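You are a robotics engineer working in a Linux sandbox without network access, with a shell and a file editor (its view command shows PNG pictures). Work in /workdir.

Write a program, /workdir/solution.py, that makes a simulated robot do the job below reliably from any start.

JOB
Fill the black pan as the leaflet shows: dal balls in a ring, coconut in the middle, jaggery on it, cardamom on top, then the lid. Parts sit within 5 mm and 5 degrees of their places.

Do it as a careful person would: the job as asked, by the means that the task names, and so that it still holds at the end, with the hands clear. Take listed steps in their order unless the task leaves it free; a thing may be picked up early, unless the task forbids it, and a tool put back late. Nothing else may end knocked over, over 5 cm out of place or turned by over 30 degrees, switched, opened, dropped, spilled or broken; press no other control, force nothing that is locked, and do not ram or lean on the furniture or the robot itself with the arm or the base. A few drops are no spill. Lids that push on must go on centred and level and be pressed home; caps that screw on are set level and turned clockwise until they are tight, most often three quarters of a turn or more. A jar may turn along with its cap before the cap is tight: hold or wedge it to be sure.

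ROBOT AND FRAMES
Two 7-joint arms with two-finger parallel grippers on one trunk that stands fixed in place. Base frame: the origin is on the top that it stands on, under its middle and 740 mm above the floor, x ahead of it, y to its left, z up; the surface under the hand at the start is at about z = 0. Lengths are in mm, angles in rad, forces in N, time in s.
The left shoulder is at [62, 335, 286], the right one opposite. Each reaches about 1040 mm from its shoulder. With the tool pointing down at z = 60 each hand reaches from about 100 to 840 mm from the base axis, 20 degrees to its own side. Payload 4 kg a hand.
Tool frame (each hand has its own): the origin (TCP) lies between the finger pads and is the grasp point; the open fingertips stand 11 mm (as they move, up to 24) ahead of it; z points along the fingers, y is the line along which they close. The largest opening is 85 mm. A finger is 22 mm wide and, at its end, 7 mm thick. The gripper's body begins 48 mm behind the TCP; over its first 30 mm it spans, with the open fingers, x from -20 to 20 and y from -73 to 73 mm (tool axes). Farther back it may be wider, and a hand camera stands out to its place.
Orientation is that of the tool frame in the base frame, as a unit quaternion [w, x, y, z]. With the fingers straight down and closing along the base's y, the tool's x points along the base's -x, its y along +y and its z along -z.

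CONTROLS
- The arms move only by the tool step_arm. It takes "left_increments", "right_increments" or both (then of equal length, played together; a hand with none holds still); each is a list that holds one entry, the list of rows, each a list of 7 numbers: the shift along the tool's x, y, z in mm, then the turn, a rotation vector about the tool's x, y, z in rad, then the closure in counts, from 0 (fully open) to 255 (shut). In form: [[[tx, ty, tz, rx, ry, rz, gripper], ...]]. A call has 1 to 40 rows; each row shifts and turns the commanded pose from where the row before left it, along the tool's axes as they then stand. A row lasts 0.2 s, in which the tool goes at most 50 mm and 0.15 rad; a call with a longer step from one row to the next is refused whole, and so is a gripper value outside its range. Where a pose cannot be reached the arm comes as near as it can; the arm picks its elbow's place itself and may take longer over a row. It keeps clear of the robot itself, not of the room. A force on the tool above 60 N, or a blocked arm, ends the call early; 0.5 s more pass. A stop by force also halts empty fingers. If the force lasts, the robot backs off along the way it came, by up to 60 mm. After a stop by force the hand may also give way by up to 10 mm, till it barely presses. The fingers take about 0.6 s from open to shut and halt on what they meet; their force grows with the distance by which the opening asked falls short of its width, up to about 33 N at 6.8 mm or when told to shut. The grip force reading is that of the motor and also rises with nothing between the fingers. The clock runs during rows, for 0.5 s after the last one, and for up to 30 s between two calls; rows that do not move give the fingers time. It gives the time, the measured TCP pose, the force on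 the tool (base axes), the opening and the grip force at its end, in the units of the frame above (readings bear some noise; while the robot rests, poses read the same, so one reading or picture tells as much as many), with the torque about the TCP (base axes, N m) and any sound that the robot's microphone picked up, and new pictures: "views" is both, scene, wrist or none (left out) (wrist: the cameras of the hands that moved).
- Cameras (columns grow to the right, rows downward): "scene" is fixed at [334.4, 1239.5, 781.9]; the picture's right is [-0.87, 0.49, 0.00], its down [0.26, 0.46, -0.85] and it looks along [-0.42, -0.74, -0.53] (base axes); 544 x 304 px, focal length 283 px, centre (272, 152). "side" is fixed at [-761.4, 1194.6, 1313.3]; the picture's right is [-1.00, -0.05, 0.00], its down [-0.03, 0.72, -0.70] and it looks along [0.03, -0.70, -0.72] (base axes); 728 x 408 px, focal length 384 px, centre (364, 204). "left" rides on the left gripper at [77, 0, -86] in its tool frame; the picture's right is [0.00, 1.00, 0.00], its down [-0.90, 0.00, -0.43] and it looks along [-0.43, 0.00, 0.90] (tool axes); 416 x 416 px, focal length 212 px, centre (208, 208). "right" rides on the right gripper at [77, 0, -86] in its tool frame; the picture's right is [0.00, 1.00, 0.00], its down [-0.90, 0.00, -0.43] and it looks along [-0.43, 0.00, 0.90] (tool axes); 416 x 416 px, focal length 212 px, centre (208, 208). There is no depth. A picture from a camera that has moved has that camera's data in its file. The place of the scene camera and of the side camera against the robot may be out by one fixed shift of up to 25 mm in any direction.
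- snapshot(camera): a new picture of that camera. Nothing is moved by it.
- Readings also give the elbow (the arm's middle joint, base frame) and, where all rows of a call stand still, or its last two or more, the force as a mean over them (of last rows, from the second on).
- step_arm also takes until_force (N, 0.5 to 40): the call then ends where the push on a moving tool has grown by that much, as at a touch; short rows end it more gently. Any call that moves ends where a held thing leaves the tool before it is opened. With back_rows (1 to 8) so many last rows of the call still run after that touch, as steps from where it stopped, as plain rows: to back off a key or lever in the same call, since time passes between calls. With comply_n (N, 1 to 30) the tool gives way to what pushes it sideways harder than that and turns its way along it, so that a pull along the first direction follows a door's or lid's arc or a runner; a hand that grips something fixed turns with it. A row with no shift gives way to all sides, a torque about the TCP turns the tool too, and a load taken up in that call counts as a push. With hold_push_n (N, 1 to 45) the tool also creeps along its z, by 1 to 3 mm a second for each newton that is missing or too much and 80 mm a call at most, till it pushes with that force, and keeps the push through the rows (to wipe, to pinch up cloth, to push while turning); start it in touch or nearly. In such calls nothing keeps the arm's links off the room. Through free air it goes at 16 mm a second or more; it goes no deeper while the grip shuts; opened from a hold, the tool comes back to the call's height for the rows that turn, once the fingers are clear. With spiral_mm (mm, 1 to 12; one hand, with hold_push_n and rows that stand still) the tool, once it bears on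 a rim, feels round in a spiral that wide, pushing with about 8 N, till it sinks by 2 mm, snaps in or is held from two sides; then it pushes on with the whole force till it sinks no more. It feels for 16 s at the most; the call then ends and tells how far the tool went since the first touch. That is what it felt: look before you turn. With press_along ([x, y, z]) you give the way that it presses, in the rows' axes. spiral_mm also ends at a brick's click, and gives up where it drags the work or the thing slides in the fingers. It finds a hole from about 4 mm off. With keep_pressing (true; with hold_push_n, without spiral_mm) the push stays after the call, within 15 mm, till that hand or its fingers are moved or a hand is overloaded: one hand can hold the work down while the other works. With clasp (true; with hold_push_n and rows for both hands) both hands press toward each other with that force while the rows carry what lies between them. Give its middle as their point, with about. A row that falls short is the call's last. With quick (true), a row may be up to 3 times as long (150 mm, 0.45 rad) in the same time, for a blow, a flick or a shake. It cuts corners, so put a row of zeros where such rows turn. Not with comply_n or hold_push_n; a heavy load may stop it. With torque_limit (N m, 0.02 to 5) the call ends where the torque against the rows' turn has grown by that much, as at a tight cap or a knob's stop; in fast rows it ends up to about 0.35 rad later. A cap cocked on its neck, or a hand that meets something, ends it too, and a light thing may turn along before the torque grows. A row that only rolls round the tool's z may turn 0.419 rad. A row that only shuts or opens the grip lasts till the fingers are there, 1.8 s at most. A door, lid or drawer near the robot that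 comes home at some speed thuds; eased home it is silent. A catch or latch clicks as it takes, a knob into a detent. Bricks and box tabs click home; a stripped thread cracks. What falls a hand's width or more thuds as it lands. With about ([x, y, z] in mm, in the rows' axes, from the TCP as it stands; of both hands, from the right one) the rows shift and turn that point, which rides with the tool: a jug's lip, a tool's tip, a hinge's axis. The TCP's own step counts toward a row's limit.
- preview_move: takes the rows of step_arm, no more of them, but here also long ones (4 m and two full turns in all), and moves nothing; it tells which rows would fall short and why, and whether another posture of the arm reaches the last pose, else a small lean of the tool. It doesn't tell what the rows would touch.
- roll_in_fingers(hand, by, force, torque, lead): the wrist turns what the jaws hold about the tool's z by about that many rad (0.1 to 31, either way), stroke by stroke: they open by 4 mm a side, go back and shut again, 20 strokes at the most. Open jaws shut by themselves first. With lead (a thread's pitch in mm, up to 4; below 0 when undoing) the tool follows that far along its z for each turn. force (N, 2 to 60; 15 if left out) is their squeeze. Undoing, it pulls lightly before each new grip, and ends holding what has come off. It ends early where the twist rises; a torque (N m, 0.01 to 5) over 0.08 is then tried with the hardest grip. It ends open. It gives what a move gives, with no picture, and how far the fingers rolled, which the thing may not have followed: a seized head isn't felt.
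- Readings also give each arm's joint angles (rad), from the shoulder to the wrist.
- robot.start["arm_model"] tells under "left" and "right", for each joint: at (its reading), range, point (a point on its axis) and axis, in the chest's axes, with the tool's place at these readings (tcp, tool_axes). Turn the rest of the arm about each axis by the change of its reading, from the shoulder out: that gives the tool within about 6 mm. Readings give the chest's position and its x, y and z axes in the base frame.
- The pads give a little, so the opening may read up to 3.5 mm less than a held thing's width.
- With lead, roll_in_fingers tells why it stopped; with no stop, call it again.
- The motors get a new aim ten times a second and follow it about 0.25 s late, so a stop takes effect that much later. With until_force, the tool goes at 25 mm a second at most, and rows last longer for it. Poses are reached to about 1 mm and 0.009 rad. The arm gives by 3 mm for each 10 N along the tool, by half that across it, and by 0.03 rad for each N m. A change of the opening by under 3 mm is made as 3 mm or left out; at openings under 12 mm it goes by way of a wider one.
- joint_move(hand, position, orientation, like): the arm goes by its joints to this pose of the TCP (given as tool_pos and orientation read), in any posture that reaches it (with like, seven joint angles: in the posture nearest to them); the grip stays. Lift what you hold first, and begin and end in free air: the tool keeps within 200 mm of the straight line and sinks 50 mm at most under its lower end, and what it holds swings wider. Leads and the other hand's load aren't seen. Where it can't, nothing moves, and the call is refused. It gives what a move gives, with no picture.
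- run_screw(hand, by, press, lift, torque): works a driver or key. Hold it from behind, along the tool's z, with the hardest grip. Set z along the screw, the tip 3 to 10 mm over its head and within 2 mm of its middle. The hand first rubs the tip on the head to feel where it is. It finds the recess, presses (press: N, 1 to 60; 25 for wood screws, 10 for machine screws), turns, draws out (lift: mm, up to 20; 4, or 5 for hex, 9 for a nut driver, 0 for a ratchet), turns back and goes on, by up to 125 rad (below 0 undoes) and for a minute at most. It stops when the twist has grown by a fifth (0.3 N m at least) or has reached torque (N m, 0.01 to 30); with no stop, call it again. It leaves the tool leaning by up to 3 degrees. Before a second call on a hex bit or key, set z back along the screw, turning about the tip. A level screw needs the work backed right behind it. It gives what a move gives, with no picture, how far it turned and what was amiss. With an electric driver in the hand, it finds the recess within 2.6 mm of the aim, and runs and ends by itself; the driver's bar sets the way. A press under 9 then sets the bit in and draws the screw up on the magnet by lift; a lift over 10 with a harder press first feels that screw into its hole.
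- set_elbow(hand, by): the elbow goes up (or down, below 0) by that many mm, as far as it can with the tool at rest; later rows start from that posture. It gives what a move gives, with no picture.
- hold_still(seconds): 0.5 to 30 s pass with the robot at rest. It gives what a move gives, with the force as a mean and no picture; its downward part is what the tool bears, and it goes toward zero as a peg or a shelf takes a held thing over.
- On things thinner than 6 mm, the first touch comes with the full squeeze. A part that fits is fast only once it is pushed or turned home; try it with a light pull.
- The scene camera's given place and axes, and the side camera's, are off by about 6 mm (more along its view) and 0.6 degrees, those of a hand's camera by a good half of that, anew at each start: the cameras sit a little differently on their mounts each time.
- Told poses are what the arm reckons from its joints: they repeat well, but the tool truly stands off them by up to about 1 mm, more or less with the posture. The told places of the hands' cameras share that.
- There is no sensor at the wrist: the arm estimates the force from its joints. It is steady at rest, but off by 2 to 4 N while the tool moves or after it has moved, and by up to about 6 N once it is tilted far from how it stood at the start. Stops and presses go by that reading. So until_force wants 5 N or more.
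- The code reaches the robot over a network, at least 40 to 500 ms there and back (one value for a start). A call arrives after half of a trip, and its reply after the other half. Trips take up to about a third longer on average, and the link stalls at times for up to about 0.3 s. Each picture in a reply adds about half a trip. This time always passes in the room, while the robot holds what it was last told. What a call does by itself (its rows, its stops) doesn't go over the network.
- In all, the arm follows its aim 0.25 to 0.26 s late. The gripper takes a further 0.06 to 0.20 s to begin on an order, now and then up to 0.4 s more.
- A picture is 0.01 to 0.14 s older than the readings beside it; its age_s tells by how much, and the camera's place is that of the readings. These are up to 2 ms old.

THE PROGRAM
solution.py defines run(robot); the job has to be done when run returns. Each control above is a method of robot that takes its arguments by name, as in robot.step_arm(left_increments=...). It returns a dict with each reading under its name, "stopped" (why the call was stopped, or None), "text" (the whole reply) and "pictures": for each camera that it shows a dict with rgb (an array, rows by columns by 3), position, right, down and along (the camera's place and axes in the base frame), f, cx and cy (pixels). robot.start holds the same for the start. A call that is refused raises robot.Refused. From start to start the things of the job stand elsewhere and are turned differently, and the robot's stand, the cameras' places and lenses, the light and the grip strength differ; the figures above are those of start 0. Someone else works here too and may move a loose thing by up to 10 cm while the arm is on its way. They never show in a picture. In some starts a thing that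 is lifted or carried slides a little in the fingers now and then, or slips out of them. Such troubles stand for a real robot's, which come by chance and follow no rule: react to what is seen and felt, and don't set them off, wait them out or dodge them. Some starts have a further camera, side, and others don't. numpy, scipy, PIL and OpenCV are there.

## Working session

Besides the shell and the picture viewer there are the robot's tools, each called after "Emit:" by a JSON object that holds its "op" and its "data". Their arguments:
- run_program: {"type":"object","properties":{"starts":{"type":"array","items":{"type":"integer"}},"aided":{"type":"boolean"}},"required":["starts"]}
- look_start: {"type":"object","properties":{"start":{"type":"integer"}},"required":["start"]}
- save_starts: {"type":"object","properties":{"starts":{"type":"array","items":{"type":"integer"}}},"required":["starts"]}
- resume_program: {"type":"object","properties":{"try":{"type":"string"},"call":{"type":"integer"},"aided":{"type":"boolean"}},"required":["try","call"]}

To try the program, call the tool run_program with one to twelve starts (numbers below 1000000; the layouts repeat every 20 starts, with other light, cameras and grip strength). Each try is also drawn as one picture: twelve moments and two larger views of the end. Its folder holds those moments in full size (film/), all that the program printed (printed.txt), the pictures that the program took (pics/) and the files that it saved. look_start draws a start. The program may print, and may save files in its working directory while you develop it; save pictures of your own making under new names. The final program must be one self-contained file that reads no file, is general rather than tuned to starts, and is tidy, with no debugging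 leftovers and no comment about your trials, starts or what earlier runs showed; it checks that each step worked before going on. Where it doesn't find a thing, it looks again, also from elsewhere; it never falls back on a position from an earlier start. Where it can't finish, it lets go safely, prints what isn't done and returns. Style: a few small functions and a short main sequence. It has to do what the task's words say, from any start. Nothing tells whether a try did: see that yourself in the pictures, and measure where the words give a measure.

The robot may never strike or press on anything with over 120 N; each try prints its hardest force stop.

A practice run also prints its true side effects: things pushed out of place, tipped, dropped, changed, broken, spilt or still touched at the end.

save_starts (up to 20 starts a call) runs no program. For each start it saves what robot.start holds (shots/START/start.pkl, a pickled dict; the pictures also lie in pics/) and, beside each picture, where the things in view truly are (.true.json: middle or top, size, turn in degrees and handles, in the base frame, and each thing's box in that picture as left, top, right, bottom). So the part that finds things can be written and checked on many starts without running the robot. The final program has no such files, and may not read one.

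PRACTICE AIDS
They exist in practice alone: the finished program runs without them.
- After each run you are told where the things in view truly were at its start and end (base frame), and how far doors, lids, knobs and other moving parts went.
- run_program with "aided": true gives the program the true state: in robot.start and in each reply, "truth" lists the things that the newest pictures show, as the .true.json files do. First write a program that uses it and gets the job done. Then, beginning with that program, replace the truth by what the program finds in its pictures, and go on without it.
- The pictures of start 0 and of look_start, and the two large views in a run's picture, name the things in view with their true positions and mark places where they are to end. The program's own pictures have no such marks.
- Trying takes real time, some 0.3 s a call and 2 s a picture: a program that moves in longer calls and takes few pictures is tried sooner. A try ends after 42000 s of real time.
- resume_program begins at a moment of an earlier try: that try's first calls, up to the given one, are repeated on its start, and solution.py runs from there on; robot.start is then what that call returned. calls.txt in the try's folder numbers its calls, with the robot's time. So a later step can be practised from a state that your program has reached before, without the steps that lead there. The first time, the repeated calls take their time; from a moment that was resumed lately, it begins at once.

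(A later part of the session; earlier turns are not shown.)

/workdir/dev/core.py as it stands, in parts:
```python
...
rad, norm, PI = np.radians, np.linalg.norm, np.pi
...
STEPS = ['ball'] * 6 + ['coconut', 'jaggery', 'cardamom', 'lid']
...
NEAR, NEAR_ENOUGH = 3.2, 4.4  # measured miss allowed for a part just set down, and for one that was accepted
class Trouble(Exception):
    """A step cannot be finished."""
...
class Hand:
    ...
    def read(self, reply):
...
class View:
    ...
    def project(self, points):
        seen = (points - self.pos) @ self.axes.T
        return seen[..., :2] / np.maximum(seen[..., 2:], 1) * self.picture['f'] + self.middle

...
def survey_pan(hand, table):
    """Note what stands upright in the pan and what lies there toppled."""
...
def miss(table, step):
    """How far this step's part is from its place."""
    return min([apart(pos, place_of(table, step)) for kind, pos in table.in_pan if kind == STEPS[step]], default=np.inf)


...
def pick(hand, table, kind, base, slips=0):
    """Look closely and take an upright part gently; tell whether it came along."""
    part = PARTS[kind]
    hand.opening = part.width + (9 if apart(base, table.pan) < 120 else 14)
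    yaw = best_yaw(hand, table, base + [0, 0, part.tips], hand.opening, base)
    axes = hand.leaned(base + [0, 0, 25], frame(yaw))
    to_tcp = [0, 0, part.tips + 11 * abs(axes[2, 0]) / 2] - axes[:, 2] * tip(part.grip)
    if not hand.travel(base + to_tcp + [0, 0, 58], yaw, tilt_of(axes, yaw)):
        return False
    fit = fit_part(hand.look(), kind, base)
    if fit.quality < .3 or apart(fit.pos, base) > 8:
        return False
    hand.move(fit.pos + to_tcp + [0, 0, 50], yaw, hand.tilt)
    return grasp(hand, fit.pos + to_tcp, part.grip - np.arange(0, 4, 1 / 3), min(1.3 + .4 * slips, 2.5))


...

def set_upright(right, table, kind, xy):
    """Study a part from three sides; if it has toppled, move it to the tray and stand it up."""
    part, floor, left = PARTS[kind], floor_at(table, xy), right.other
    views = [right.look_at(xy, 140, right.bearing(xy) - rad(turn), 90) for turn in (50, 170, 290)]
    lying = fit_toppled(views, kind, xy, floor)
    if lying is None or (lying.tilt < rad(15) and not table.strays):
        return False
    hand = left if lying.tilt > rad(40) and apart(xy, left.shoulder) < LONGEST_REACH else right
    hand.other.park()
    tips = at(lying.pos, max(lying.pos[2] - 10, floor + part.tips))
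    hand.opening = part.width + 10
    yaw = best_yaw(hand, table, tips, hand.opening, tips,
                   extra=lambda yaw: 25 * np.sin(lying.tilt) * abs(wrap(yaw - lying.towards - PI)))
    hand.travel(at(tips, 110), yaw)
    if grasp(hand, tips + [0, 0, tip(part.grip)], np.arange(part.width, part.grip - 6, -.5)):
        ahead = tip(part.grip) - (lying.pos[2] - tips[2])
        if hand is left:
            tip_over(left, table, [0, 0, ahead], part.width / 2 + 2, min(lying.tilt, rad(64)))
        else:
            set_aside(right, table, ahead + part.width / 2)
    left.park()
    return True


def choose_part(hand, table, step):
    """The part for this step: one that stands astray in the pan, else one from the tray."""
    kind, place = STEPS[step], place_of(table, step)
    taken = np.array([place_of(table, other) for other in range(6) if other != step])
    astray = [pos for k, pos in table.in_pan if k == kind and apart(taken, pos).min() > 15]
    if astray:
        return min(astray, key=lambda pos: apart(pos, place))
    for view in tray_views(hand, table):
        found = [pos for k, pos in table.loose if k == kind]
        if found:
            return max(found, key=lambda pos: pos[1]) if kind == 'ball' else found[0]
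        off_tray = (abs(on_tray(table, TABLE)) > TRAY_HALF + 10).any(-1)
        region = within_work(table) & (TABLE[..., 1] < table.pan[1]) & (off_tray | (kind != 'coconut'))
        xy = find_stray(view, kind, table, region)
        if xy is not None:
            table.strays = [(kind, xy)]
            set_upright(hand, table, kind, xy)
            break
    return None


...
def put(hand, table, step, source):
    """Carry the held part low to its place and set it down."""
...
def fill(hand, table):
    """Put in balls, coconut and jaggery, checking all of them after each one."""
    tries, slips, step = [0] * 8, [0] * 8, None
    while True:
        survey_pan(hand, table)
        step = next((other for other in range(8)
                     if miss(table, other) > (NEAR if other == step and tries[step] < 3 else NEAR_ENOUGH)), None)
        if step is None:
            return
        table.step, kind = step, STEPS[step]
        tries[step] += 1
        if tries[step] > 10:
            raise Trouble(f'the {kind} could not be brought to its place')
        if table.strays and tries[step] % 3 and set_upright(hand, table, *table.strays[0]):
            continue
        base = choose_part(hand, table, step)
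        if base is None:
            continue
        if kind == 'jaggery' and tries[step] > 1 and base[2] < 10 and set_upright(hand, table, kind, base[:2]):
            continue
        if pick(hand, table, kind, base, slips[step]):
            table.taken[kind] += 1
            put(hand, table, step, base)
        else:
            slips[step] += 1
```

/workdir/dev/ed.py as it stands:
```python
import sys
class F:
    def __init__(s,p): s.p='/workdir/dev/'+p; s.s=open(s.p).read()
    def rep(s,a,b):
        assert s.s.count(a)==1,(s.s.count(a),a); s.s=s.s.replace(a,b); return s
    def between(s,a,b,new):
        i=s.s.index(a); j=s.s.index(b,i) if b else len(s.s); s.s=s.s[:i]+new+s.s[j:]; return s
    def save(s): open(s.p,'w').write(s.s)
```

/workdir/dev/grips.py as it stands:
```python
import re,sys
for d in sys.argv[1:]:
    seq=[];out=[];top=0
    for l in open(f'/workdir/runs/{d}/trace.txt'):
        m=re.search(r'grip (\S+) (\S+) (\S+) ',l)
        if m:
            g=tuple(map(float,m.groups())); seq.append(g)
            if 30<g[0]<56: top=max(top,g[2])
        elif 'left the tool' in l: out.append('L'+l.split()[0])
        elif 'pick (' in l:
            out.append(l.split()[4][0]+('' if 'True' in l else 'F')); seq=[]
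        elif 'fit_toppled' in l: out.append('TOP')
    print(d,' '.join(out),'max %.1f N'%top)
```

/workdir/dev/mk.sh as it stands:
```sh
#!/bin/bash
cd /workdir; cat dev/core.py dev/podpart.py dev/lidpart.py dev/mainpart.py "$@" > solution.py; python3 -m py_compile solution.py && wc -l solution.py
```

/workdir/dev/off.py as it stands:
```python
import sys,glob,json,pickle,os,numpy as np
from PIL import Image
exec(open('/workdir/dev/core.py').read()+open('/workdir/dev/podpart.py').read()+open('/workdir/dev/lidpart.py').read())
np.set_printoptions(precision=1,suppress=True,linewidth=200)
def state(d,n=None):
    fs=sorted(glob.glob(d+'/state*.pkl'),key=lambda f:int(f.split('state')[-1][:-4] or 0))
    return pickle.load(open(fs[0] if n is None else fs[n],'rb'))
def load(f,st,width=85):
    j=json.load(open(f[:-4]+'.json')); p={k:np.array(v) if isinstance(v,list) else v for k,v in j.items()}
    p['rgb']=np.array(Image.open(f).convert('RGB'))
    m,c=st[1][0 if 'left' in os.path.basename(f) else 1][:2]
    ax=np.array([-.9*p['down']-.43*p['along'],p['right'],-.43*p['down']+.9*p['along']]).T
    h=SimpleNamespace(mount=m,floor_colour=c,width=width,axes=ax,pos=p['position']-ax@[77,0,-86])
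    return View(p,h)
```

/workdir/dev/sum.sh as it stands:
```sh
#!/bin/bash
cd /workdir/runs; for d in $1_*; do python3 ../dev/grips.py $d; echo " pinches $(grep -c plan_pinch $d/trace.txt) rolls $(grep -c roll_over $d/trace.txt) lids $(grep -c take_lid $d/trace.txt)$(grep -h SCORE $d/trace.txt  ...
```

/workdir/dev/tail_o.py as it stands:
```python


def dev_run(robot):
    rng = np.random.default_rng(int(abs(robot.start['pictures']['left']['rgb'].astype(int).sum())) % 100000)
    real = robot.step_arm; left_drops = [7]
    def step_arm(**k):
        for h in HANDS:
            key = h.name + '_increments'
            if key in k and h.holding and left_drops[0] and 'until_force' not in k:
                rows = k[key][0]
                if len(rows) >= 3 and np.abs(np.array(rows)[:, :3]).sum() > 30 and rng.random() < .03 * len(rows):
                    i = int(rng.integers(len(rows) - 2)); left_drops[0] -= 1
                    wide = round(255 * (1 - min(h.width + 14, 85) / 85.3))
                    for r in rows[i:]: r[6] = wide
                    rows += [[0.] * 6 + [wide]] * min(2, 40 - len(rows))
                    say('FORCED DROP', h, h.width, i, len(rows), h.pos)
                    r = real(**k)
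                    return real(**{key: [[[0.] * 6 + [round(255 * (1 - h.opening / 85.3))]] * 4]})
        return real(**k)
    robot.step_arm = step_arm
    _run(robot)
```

```bash
cd /workdir; dev/sum.sh 043; grep -c FORCED runs/043_*/trace.txt; sed -n '/FORCED/,$p' runs/043_start60/trace.txt | grep -v elbow | cut -c1-140 | head -24
```

```text
043_start60 b bF bF bF bF bF bF bF bF bF max 1.7 N
 pinches 0 rolls 0 lids 0 balls 202.5 206.2 162.5 93.5 84.9 152.7 z21 t50 | coc 373.1 z14 t0 | jag 348.1 | car 377.2 z8 t0 y-23 | lid 290.2 z34 t0 y0
043_start64 b L90 b b L140 b b b c j max 2.9 N
 pinches 4 rolls 0 lids 1 balls 0.9 1.4 0.6 1.3 0.0 2.8 | coc 2.2 | jag 3.2 | car 2.0 y0 | lid 2.2 y0
043_start68 b b b b b b b b c cF TOP L339 L342 c j max 2.6 N
 pinches 5 rolls 0 lids 3 balls 1.1 2.5 1.4 1.1 1.4 1.1 | coc 1.5 z15 t180 | jag 0.7 | car 1.4 y0 | lid 2.7 y0
043_start71 b b b b bF b bF b b c j max 2.4 N
 pinches 2 rolls 0 lids 1 balls 1.4 2.5 0.6 0.9 3.1 1.9 | coc 0.2 | jag 2.4 | car 1.5 y0 | lid 2.9 y1
runs/043_start60/trace.txt:1
runs/043_start64/trace.txt:1
runs/043_start68/trace.txt:7
runs/043_start71/trace.txt:2
65   FORCED DROP R 44.00 1 9 [ 273.9 -159.7   91.8]
71   grip 51 50.90 0.00 [428.2  66.2  91.7] 22 j3 -0.11
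72  put (R T 0 [ 275.1 -159.9    4.2]) -> None
76     pan [368.9  31. ] 45.20 off [99 99 99 99 99 99 99 99] 
80  choose_part (R T 0) -> [307.2 -96.2   0. ]
84  pick (R T ball [307.2 -96.2   0. ] 0) -> False
88     pan [369.1  31. ] 45.22 off [99 99 99 99 99 99 99 99] 
92  choose_part (R T 0) -> [307.2 -96.3   0. ]
98   STOP 11 (right hand): the force on the tool changed by as much as was asked
99   STOP 2 (right hand): the force on the tool changed by as much as was asked;
99   short R [ 305.3 -103.9   25.5] [ 0.2 -0.3  5.4] {'until_force': 6}
101   grip 59 58.90 0.00 [ 306.2 -104.2   92.1] -102 j3 -0.20
101  pick (R T ball [307.2 -96.3   0. ] 1) -> False
105     pan [368.9  31. ] 45.19 off [99 99 99 99 99 99 99 99] 
109  choose_part (R T 0) -> [307.2 -96.    0. ]
113  pick (R T ball [307.2 -96.    0. ] 2) -> False
117     pan [369.  31.] 45.21 off [99 99 99 99 99 99 99 99] 
121  choose_part (R T 0) -> [307. -96.   0.]
127   STOP 11 (right hand): the force on the tool changed by as much as was asked
128   STOP 2 (right hand): the force on the tool changed by as much as was asked;
128   short R [ 305.3 -103.7   25.5] [-0.1 -0.3  4.9] {'until_force': 6}
130   grip 59 58.90 0.10 [ 305.2 -103.8   91.8] -101 j3 -0.23
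130  pick (R T ball [307. -96.   0.] 3) -> False
134     pan [369.   31.3] 45.17 off [99 99 99 99 99 99 99 99] 
```

```bash
cd /workdir && grep -E "FORCED|coconut|toppled|tip_over|put \(R T 6" runs/043_start68/trace.txt | cut -c1-150; cat > /tmp/v.py <<'EOF'
exec(open('/workdir/dev/off.py').read())
d='/workdir/runs/043_start68'; st=state(d,-1)
import re
calls=[l.split() for l in open(d+'/calls.txt')]
snaps=[int(c[0]) for c in calls if c[-1]=='snapshot']
pics=sorted(glob.glob(d+'/pics/*_*t.png'),key=lambda p:int(os.path.basename(p).split('_')[0]))[2:]
print(len(snaps),len(pics))
tr=open(d+'/trace.txt').read().split('\n')
out=[]
for l in tr:
    m=re.match(r'(\d+) +pick \(R T coconut \[(.*?)\]',l)
    if m:
        n=int(m[1]); base=np.array(m[2].split(),float)
        k=max(i for i,s in enumerate(snaps) if s<n)
        v=load(pics[k],st,68); u=v.project(base+[0,0,12]).astype(int)
        out.append(cv2.resize(v.picture['rgb'][u[1]-50:u[1]+50,u[0]-50:u[0]+50],None,fx=4,fy=4,interpolation=cv2.INTER_CUBIC))
Image.fromarray(np.hstack(out)).save('/tmp/coc.png')
EOF
python3 /tmp/v.py
```

```text
144   FORCED DROP R 44.00 3 10 [ 284.8 -197.1   91.7]
199   FORCED DROP R 43.60 1 8 [ 359.2 -198.3  133.9]
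270  pick (R T coconut [ 422.5 -299.5    4.2] 0) -> True
270   FORCED DROP R 50.00 6 12 [ 423.7 -299.3   91.6]
277  put (R T 6 [ 422.5 -299.5    4.2]) -> None
295  pick (R T coconut [391.5 -65.6   0. ] 0) -> False
314   fit_toppled (coconut [374. -62.] 0.00) -> <pos=[389.9 -67.2  27.2] tilt=1.42 towards=1.45>
356    FORCED DROP L 48.80 0 7 [ 401.3 -116.4  134.6]
364   tip_over (L T 29.00 1.12) -> None
386  pick (R T coconut [ 400.8 -120.4    4.2] 1) -> True
391  put (R T 6 [ 400.8 -120.4    4.2]) -> None
438  FORCED DROP L 19.60 0 6 [ 290.9 -298.    28.5]
469  FORCED DROP R 20.00 0 6 [ 292.5 -296.7   28.6]
591    FORCED DROP L 35.60 2 11 [373.7 376.6 146.3]
101 101
```

View /tmp/coc.png

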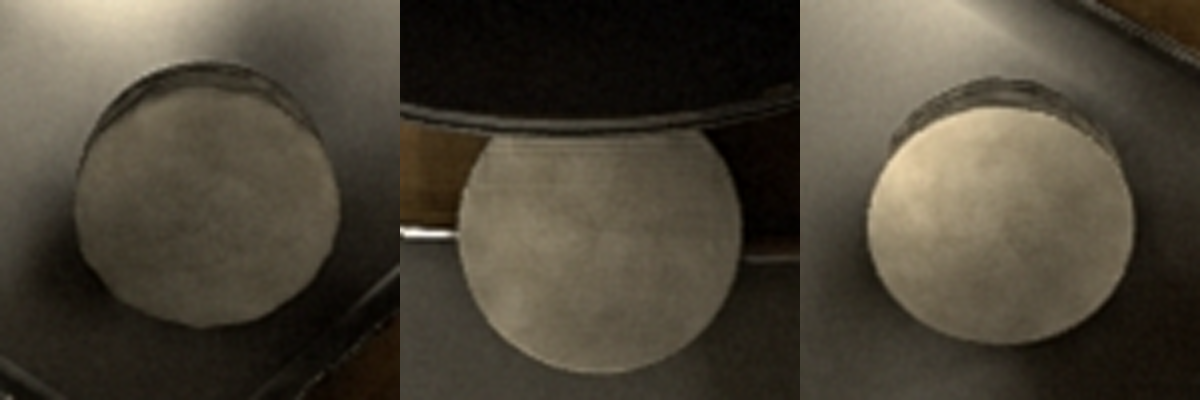

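```bash
cd /workdir && cat > /tmp/e.py <<'EOF'
import sys; sys.path.insert(0,'/workdir/dev')
from ed import F
f=F('core.py')
f.rep('''def set_upright(right, table, kind, xy):
    """Study a part from three sides; if it has toppled, move it to the tray and stand it up."""''','''def set_upright(right, table, kind, xy, least_tilt=0):
    """Study a part from three sides; if it is tilted this much, move it to the tray and stand it up."""''')
f.rep("(lying.tilt < rad(15) and not table.strays)","lying.tilt < least_tilt")
f.rep("""            table.strays = [(kind, xy)]
            set_upright(hand, table, kind, xy)""","""            set_upright(hand, table, kind, xy)""")
f.rep('''    """Look closely and take an upright part gently; tell whether it came along."""''','''    """Look closely and take an upright part gently, after slips more firmly and another way; tell whether it came."""''')
f.rep("hand.opening, base)\n    axes","hand.opening, base,\n                   extra=lambda yaw: min(slips, 2) * np.cos(2 * (yaw + slips)))\n    axes")
f.between("    tries, slips, step = [0] * 8","",'''    tries, slips, step, stuck = [0] * 8, [0] * 8, None, False
    while True:
        survey_pan(hand, table)
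        step = next((other for other in range(8)
                     if miss(table, other) > (NEAR if other == step and tries[step] < 3 else NEAR_ENOUGH)), None)
        if step is None:
            return
        table.step, kind = step, STEPS[step]
        tries[step] += 1
        if tries[step] > 14:
            raise Trouble(f'the {kind} could not be brought to its place')
        if table.strays and tries[step] % 3 and set_upright(hand, table, *table.strays[0]):
            continue
        base = choose_part(hand, table, step)
        if base is None:
            continue
        fallen = kind == 'jaggery' and tries[step] > 1 and base[2] < 10
        if (stuck or fallen) and set_upright(hand, table, kind, base[:2], 0 if stuck else rad(15)):
            stuck = False
        elif pick(hand, table, kind, base, slips[step]):
            table.taken[kind], stuck = table.taken[kind] + 1, False
            put(hand, table, step, base)
        else:
            slips[step], stuck = slips[step] + 1, slips[step] > 0
''')
f.save()
EOF
python3 /tmp/e.py; sed -i "s/and 'until_force' not in k:/and 'until_force' not in k and h.pos[2] > 60:/; s/rng.random() < .03 \* len(rows)/rng.random() < .035 * len(rows)/" dev/tail_o.py; dev/mk.sh dev/trace.py dev/tail_o.py
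```

```text
1253 solution.py
```

Emit:
{"op": "run_program", "data": {"starts": [60,65,66,69,72,75], "aided": true}}

```text
start 60: the program ran to its end; ended at 2691 s after 1359 calls; force stops 0; side effects: none; picture: runs/044_start60/film.png
truly, at the start (base frame, mm): black puran pan middle [403.0, 67.0, 25.0], turned -90.0 degrees; dal ball middle [274.0, -159.0, 21.0], turned 88.0 degrees; dal ball middle [272.0, -234.0, 21.0], turned 138.0 degrees; dal ball middle [349.0, -161.0, 21.0], turned -172.0 degrees; dal ball middle [347.0, -236.0, 21.0], turned -122.0 degrees; dal ball middle [424.0, -164.0, 21.0], turned -72.0 degrees; dal ball middle [422.0, -239.0, 21.0], turned -22.0 degrees; coconut cake middle [408.0, -339.0, 14.0], turned 88.0 degrees; jaggery block middle [322.0, -313.0, 15.0], turned 88.0 degrees; glass lid middle [357.0, 322.0, 34.0], turned -90.0 degrees; orange t-shirt middle [378.0, -568.0, 36.0], its own corners (two of the hem, then the upper outer ends) [[373.0, -489.0, 5.0], [381.0, -561.0, 5.0], [279.0, -617.0, 5.0], [454.0, -513.0, 5.0]], the middle of its top edge [355.0, -652.0, 9.0], 21% lying open; puran leaflet middle [644.0, -96.0, 133.0], turned -90.0 degrees; ingredient tray middle [346.0, -261.0, 9.0], turned -92.0 degrees; washing basket middle [368.0, -565.0, 40.0], turned -180.0 degrees
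truly, at the end (base frame, mm): black puran pan middle [402.0, 70.0, 25.0], turned -91.0 degrees; dal ball middle [427.0, 67.0, 22.0], turned 116.0 degrees; dal ball middle [307.0, 70.0, 22.0], turned -98.0 degrees; dal ball middle [368.0, 105.0, 22.0], turned 140.0 degrees; dal ball middle [306.0, 0.0, 22.0], turned -48.0 degrees; dal ball middle [423.0, 2.0, 23.0], turned 58.0 degrees; dal ball middle [366.0, -32.0, 22.0], turned -72.0 degrees; coconut cake middle [366.0, 36.0, 15.0], turned 136.0 degrees; jaggery block middle [365.0, 35.0, 36.0], turned 135.0 degrees; glass lid middle [368.0, 33.0, 76.0], turned -90.0 degrees; orange t-shirt middle [378.0, -568.0, 36.0], its own corners (two of the hem, then the upper outer ends) [[373.0, -489.0, 5.0], [381.0, -561.0, 5.0], [279.0, -617.0, 5.0], [454.0, -513.0, 5.0]], the middle of its top edge [355.0, -652.0, 9.0], 21% lying open; washing basket middle [368.0, -565.0, 40.0], turned -180.0 degrees; red napkin middle [393.0, 579.0, 15.0], its own corners [[360.0, 550.0, 1.0], [303.0, 609.0, 7.0], [362.0, 640.0, 3.0], [485.0, 483.0, 1.0]], 33% lying open; ingredient tray middle [347.0, -263.0, 9.0], turned -91.0 degrees

start 65: the program ran to its end; ended at 1318 s after 708 calls; force stops 0; side effects: none; picture: runs/044_start65/film.png
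truly, at the start (base frame, mm): black puran pan middle [408.0, 79.0, 25.0], turned -91.0 degrees; dal ball middle [275.0, -176.0, 21.0], turned 94.0 degrees; dal ball middle [279.0, -251.0, 21.0], turned 144.0 degrees; dal ball middle [349.0, -172.0, 21.0], turned -166.0 degrees; dal ball middle [354.0, -246.0, 21.0], turned -116.0 degrees; dal ball middle [424.0, -167.0, 21.0], turned -66.0 degrees; dal ball middle [429.0, -242.0, 21.0], turned -16.0 degrees; coconut cake middle [425.0, -342.0, 14.0], turned 94.0 degrees; jaggery block middle [337.0, -325.0, 15.0], turned 94.0 degrees; large cardamom middle [286.0, -313.0, 8.0], turned -144.0 degrees; glass lid middle [366.0, 335.0, 34.0], turned -91.0 degrees; puran leaflet middle [646.0, -88.0, 133.0], turned -91.0 degrees; ingredient tray middle [356.0, -271.0, 9.0], turned -86.0 degrees; orange t-shirt middle [378.0, -568.0, 36.0], its own corners (two of the hem, then the upper outer ends) [[373.0, -489.0, 5.0], [381.0, -561.0, 5.0], [279.0, -617.0, 5.0], [454.0, -513.0, 5.0]], the middle of its top edge [355.0, -652.0, 9.0], 21% lying open; washing basket middle [368.0, -565.0, 40.0], turned -180.0 degrees
truly, at the end (base frame, mm): black puran pan middle [408.0, 79.0, 25.0], turned -91.0 degrees; dal ball middle [312.0, 83.0, 22.0], turned 67.0 degrees; dal ball middle [430.0, 11.0, 22.0], turned 148.0 degrees; dal ball middle [375.0, 115.0, 22.0], turned 150.0 degrees; dal ball middle [374.0, -23.0, 22.0], turned -157.0 degrees; dal ball middle [432.0, 79.0, 22.0], turned -43.0 degrees; dal ball middle [310.0, 9.0, 22.0], turned 141.0 degrees; coconut cake middle [374.0, 44.0, 15.0], turned -174.0 degrees; jaggery block middle [372.0, 46.0, 36.0], turned 142.0 degrees; glass lid middle [375.0, 46.0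, 76.0], turned -91.0 degrees; orange t-shirt middle [378.0, -568.0, 36.0], its own corners (two of the hem, then the upper outer ends) [[373.0, -489.0, 5.0], [381.0, -561.0, 5.0], [279.0, -617.0, 5.0], [454.0, -513.0, 5.0]], the middle of its top edge [355.0, -652.0, 9.0], 21% lying open; washing basket middle [368.0, -565.0, 40.0], turned -180.0 degrees; red napkin middle [393.0, 579.0, 15.0], its own corners [[360.0, 550.0, 1.0], [303.0, 609.0, 7.0], [362.0, 640.0, 3.0], [485.0, 483.0, 1.0]], 33% lying open; ingredient tray middle [354.0, -272.0, 9.0], turned -86.0 degrees

start 66: the program ran to its end; ended at 1864 s after 894 calls; force stops 0; side effects: none; picture: runs/044_start66/film.png
truly, at the start (base frame, mm): black puran pan middle [403.0, 85.0, 25.0], turned -90.0 degrees; dal ball middle [267.0, -168.0, 21.0], turned 94.0 degrees; dal ball middle [273.0, -243.0, 21.0], turned 144.0 degrees; dal ball middle [341.0, -162.0, 21.0], turned -166.0 degrees; dal ball middle [347.0, -237.0, 21.0], turned -116.0 degrees; dal ball middle [416.0, -156.0, 21.0], turned -66.0 degrees; dal ball middle [422.0, -231.0, 21.0], turned -16.0 degrees; coconut cake middle [420.0, -332.0, 14.0], turned 94.0 degrees; jaggery block middle [331.0, -316.0, 15.0], turned 94.0 degrees; large cardamom middle [333.0, -385.0, 8.0], turned 137.0 degrees; glass lid middle [358.0, 340.0, 34.0], turned -90.0 degrees; ingredient tray middle [349.0, -262.0, 9.0], turned -86.0 degrees; puran leaflet middle [643.0, -80.0, 133.0], turned -90.0 degrees; orange t-shirt middle [378.0, -568.0, 36.0], its own corners (two of the hem, then the upper outer ends) [[373.0, -489.0, 5.0], [381.0, -561.0, 5.0], [279.0, -617.0, 5.0], [454.0, -513.0, 5.0]], the middle of its top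 edge [355.0, -652.0, 9.0], 21% lying open; washing basket middle [368.0, -565.0, 40.0], turned -180.0 degrees
truly, at the end (base frame, mm): black puran pan middle [403.0, 85.0, 25.0], turned -90.0 degrees; dal ball middle [369.0, 119.0, 22.0], turned 31.0 degrees; dal ball middle [426.0, 15.0, 22.0], turned 161.0 degrees; dal ball middle [306.0, 13.0, 22.0], turned 41.0 degrees; dal ball middle [369.0, -16.0, 22.0], turned -93.0 degrees; dal ball middle [427.0, 84.0, 22.0], turned -42.0 degrees; dal ball middle [307.0, 86.0, 22.0], turned -21.0 degrees; coconut cake middle [367.0, 50.0, 15.0], turned 146.0 degrees; jaggery block middle [366.0, 50.0, 36.0], turned 142.0 degrees; glass lid middle [368.0, 49.0, 76.0], turned -89.0 degrees; orange t-shirt middle [378.0, -568.0, 36.0], its own corners (two of the hem, then the upper outer ends) [[373.0, -489.0, 5.0], [381.0, -561.0, 5.0], [279.0, -617.0, 5.0], [454.0, -513.0, 5.0]], the middle of its top edge [355.0, -652.0, 9.0], 21% lying open; washing basket middle [368.0, -565.0, 40.0], turned -180.0 degrees; red napkin middle [393.0, 579.0, 15.0], its own corners [[360.0, 550.0, 1.0], [303.0, 609.0, 7.0], [362.0, 640.0, 3.0], [485.0, 483.0, 1.0]], 33% lying open; ingredient tray middle [350.0, -262.0, 9.0], turned -86.0 degrees

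start 69: the program ran to its end; ended at 243 s after 110 calls; force stops 0; side effects: none; picture: runs/044_start69/film.png
truly, at the start (base frame, mm): black puran pan middle [407.0, 41.0, 25.0], turned -94.0 degrees; dal ball middle [283.0, -212.0, 21.0], turned 85.0 degrees; dal ball middle [277.0, -287.0, 21.0], turned 135.0 degrees; dal ball middle [358.0, -218.0, 21.0], turned -175.0 degrees; dal ball middle [351.0, -293.0, 21.0], turned -125.0 degrees; dal ball middle [433.0, -225.0, 21.0], turned -75.0 degrees; dal ball middle [426.0, -300.0, 21.0], turned -25.0 degrees; coconut cake middle [407.0, -399.0, 14.0], turned 85.0 degrees; jaggery block middle [323.0, -368.0, 15.0], turned 85.0 degrees; large cardamom middle [357.0, -446.0, 8.0], turned 86.0 degrees; glass lid middle [381.0, 298.0, 34.0], turned -94.0 degrees; puran leaflet middle [634.0, -141.0, 133.0], turned -94.0 degrees; orange t-shirt middle [377.0, -618.0, 36.0], its own corners (two of the hem, then the upper outer ends) [[373.0, -539.0, 5.0], [381.0, -611.0, 5.0], [279.0, -667.0, 5.0], [454.0, -563.0, 5.0]], the middle of its top edge [355.0, -702.0, 9.0], 21% lying open; washing basket middle [368.0, -615.0, 40.0], turned 180.0 degrees; ingredient tray middle [349.0, -318.0, 9.0], turned -95.0 degrees
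truly, at the end (base frame, mm): black puran pan middle [407.0, 41.0, 25.0], turned -94.0 degrees; dal ball middle [283.0, -212.0, 21.0], turned 85.0 degrees; dal ball middle [277.0, -287.0, 21.0], turned 135.0 degrees; dal ball middle [358.0, -218.0, 21.0], turned -175.0 degrees; dal ball middle [351.0, -293.0, 21.0], turned -125.0 degrees; dal ball middle [433.0, -225.0, 21.0], turned -75.0 degrees; dal ball middle [426.0, -300.0, 21.0], turned -25.0 degrees; coconut cake middle [407.0, -399.0, 14.0], turned 85.0 degrees; jaggery block middle [323.0, -368.0, 15.0], turned 85.0 degrees; large cardamom middle [357.0, -446.0, 8.0], turned 86.0 degrees; glass lid middle [381.0, 298.0, 34.0], turned -94.0 degrees; red napkin middle [393.0, 529.0, 15.0], its own corners [[360.0, 499.0, 1.0], [303.0, 559.0, 7.0], [362.0, 590.0, 3.0], [485.0, 433.0, 1.0]], 33% lying open; orange t-shirt middle [377.0, -618.0, 36.0], its own corners (two of the hem, then the upper outer ends) [[373.0, -539.0, 5.0], [381.0, -611.0, 5.0], [279.0, -667.0, 5.0], [454.0, -563.0, 5.0]], the middle of its top edge [355.0, -702.0, 9.0], 21% lying open; ingredient tray middle [349.0, -318.0, 9.0], turned -95.0 degrees; washing basket middle [368.0, -615.0, 40.0], turned 180.0 degrees; puran leaflet middle [634.0, -141.0, 133.0], turned -94.0 degrees
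Not done: ball, ball, ball, ball, ball, ball, coconut, jaggery, cardamom, lid (the right camera could not be calibrated).

start 72: the program ran to its end; ended at 1073 s after 596 calls; force stops 0; side effects: none; picture: runs/044_start72/film.png
truly, at the start (base frame, mm): black puran pan middle [360.0, 151.0, 25.0], turned -92.0 degrees; dal ball middle [213.0, -111.0, 21.0], turned 95.0 degrees; dal ball middle [220.0, -186.0, 21.0], turned 145.0 degrees; dal ball middle [288.0, -104.0, 21.0], turned -165.0 degrees; dal ball middle [295.0, -179.0, 21.0], turned -115.0 degrees; dal ball middle [363.0, -98.0, 21.0], turned -65.0 degrees; dal ball middle [370.0, -172.0, 21.0], turned -15.0 degrees; coconut cake middle [368.0, -273.0, 14.0], turned 95.0 degrees; jaggery block middle [280.0, -258.0, 15.0], turned 95.0 degrees; large cardamom middle [313.0, -330.0, 8.0], turned 10.0 degrees; glass lid middle [323.0, 407.0, 34.0], turned -92.0 degrees; puran leaflet middle [596.0, -21.0, 133.0], turned -92.0 degrees; ingredient tray middle [297.0, -204.0, 9.0], turned -85.0 degrees; orange t-shirt middle [328.0, -518.0, 36.0], its own corners (two of the hem, then the upper outer ends) [[323.0, -439.0, 5.0], [331.0, -511.0, 5.0], [229.0, -567.0, 5.0], [404.0, -463.0, 5.0]], the middle of its top edge [305.0, -602.0, 9.0], 21% lying open; washing basket middle [318.0, -515.0, 40.0], turned -180.0 degrees
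truly, at the end (base frame, mm): black puran pan middle [361.0, 152.0, 25.0], turned -92.0 degrees; dal ball middle [327.0, 191.0, 22.0], turned -71.0 degrees; dal ball middle [323.0, 49.0, 22.0], turned 39.0 degrees; dal ball middle [381.0, 81.0, 22.0], turned 94.0 degrees; dal ball middle [264.0, 87.0, 22.0], turned -47.0 degrees; dal ball middle [386.0, 151.0, 22.0], turned -37.0 degrees; dal ball middle [266.0, 154.0, 22.0], turned -20.0 degrees; coconut cake middle [323.0, 119.0, 15.0], turned 129.0 degrees; jaggery block middle [322.0, 119.0, 36.0], turned 137.0 degrees; glass lid middle [325.0, 118.0, 76.0], turned -92.0 degrees; orange t-shirt middle [328.0, -518.0, 36.0], its own corners (two of the hem, then the upper outer ends) [[323.0, -439.0, 5.0], [331.0, -511.0, 5.0], [229.0, -567.0, 5.0], [404.0, -463.0, 5.0]], the middle of its top edge [305.0, -602.0, 9.0], 21% lying open; washing basket middle [318.0, -515.0, 40.0], turned -180.0 degrees; red napkin middle [343.0, 629.0, 15.0], its own corners [[310.0, 600.0, 1.0], [253.0, 659.0, 7.0], [312.0, 690.0, 3.0], [435.0, 533.0, 1.0]], 33% lying open; ingredient tray middle [297.0, -204.0, 9.0], turned -85.0 degrees

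start 75: the program ran to its end; ended at 855 s after 432 calls; force stops 0; side effects: none; picture: runs/044_start75/film.png
truly, at the start (base frame, mm): black puran pan middle [404.0, 90.0, 25.0], turned -91.0 degrees; dal ball middle [283.0, -160.0, 21.0], turned 90.0 degrees; dal ball middle [283.0, -235.0, 21.0], turned 140.0 degrees; dal ball middle [358.0, -160.0, 21.0], turned -170.0 degrees; dal ball middle [358.0, -235.0, 21.0], turned -120.0 degrees; dal ball middle [433.0, -160.0, 21.0], turned -70.0 degrees; dal ball middle [433.0, -235.0, 21.0], turned -20.0 degrees; coconut cake middle [423.0, -335.0, 14.0], turned 90.0 degrees; jaggery block middle [336.0, -312.0, 15.0], turned 90.0 degrees; large cardamom middle [341.0, -385.0, 8.0], turned 83.0 degrees; glass lid middle [364.0, 346.0, 34.0], turned -91.0 degrees; ingredient tray middle [358.0, -260.0, 9.0], turned -90.0 degrees; puran leaflet middle [641.0, -79.0, 133.0], turned -91.0 degrees; orange t-shirt middle [378.0, -568.0, 36.0], its own corners (two of the hem, then the upper outer ends) [[373.0, -489.0, 5.0], [381.0, -561.0, 5.0], [279.0, -617.0, 5.0], [454.0, -513.0, 5.0]], the middle of its top edge [355.0, -652.0, 9.0], 21% lying open; washing basket middle [368.0, -565.0, 40.0], turned -180.0 degrees
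truly, at the end (base frame, mm): black puran pan middle [404.0, 90.0, 25.0], turned -91.0 degrees; dal ball middle [427.0, 88.0, 22.0], turned 111.0 degrees; dal ball middle [308.0, 22.0, 22.0], turned -160.0 degrees; dal ball middle [371.0, 127.0, 22.0], turned 147.0 degrees; dal ball middle [367.0, -13.0, 22.0], turned -162.0 degrees; dal ball middle [310.0, 92.0, 22.0], turned -95.0 degrees; dal ball middle [426.0, 20.0, 22.0], turned -21.0 degrees; coconut cake middle [367.0, 56.0, 15.0], turned 132.0 degrees; jaggery block middle [367.0, 56.0, 36.0], turned -146.0 degrees; glass lid middle [368.0, 54.0, 76.0], turned -91.0 degrees; orange t-shirt middle [378.0, -568.0, 36.0], its own corners (two of the hem, then the upper outer ends) [[373.0, -489.0, 5.0], [381.0, -561.0, 5.0], [279.0, -617.0, 5.0], [454.0, -513.0, 5.0]], the middle of its top edge [355.0, -652.0, 9.0], 21% lying open; washing basket middle [368.0, -565.0, 40.0], turned -180.0 degrees; red napkin middle [393.0, 579.0, 15.0], its own corners [[360.0, 550.0, 1.0], [303.0, 609.0, 7.0], [362.0, 640.0, 3.0], [485.0, 483.0, 1.0]], 33% lying open; ingredient tray middle [358.0, -260.0, 9.0], turned -90.0 degrees
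```

```bash
cd /workdir; dev/sum.sh 044; grep -c FORCED runs/044_*/trace.txt; grep -E "solve_mount|short|swivel" runs/044_start69/trace.txt | cut -c1-200; grep -h solve_mount runs/04[134]_*/trace.txt runs/038_*/trace.txt | awk '{print $NF}' | tr -d ')' | sort -n | tr '\n' ' '
```

```text
044_start60 b b b bF bF TOP bF TOP L249 L262 bF TOP L328 L337 b b b b bF bF TOP b bF TOP L657 L668 TOP TOP bF TOP bF TOP b L1057 b c c j max 4.0 N
 pinches 5 rolls 0 lids 1 balls 2.1 0.6 1.2 2.2 1.6 3.2 z23 t135 | coc 0.6 | jag 1.5 | car 2.1 y0 | lid 3.1 y1
044_start65 b b b b b b b b c j max 2.6 N
 pinches 14 rolls 1 lids 1 balls 1.2 2.0 3.1 3.0 3.1 2.5 | coc 1.7 | jag 1.4 | car 0.7 y0 | lid 3.0 y0
044_start66 b b bF b b b b b b b b b b c j max 2.7 N
 pinches 9 rolls 4 lids 1 balls 0.9 1.0 1.9 3.4 3.2 1.8 z22 t180 | coc 1.0 | jag 2.0 | car 2.2 y0 | lid 1.0 y1
044_start69  max 0.0 N
 pinches 0 rolls 0 lids 0 balls 263.8 295.8 260.8 191.9 157.8 195.0 z21 t0 | coc 409.2 z14 t0 | jag 379.4 | car 454.7 z8 t0 y0 | lid 289.7 z34 t0 y0
044_start72 b b bF bF TOP L169 b L235 b b b b b b b L416 c c L461 c L468 j L559 max 2.6 N
 pinches 1 rolls 0 lids 2 balls 0.5 3.8 0.9 1.2 0.7 2.4 z22 t180 | coc 2.0 | jag 2.9 | car 2.8 y0 | lid 0.3 y0
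044_start75 b b b b b b c j TOP TOP j max 2.8 N
 pinches 2 rolls 0 lids 1 balls 2.0 2.8 1.1 0.2 0.4 1.5 | coc 1.4 | jag 1.4 | car 1.5 y0 | lid 1.7 y0
runs/044_start60/trace.txt:6
runs/044_start65/trace.txt:5
runs/044_start66/trace.txt:6
runs/044_start69/trace.txt:0
runs/044_start72/trace.txt:7
runs/044_start75/trace.txt:1
28  solve_mount ([368.6  10.1]) -> ([-0.6  0.2 -2.6 -0.  -0.  -0. ] 0.50)
49  solve_mount ([369.4  13.9]) -> ([-2.3  0.2  9.5  0.   0.   0. ] 1.48)
87  solve_mount ([369.5  13.6]) -> ([-2.4  0.  10.5  0.   0.   0. ] 1.49)
106  solve_mount ([369.6  13.8]) -> ([-1.8  0.9  9.6 -0.   0.   0. ] 13.22)
0.37 0.37 0.38 0.38 0.40 0.40 0.40 0.40 0.41 0.41 0.41 0.42 0.42 0.42 0.42 0.42 0.43 0.43 0.43 0.43 0.43 0.44 0.44 0.45 0.45 0.46 0.46 0.47 0.47 0.47 0.48 0.48 0.49 0.49 0.49 0.50 0.50 0.51 0.52 0.52 0.52 0.53 0.53 0.54 0.54 0.54 0.55 0.59 0.60 0.60 0.61 0.62 0.62 0.64 0.65 1.39 1.48 1.49 13.22 35.98 
```

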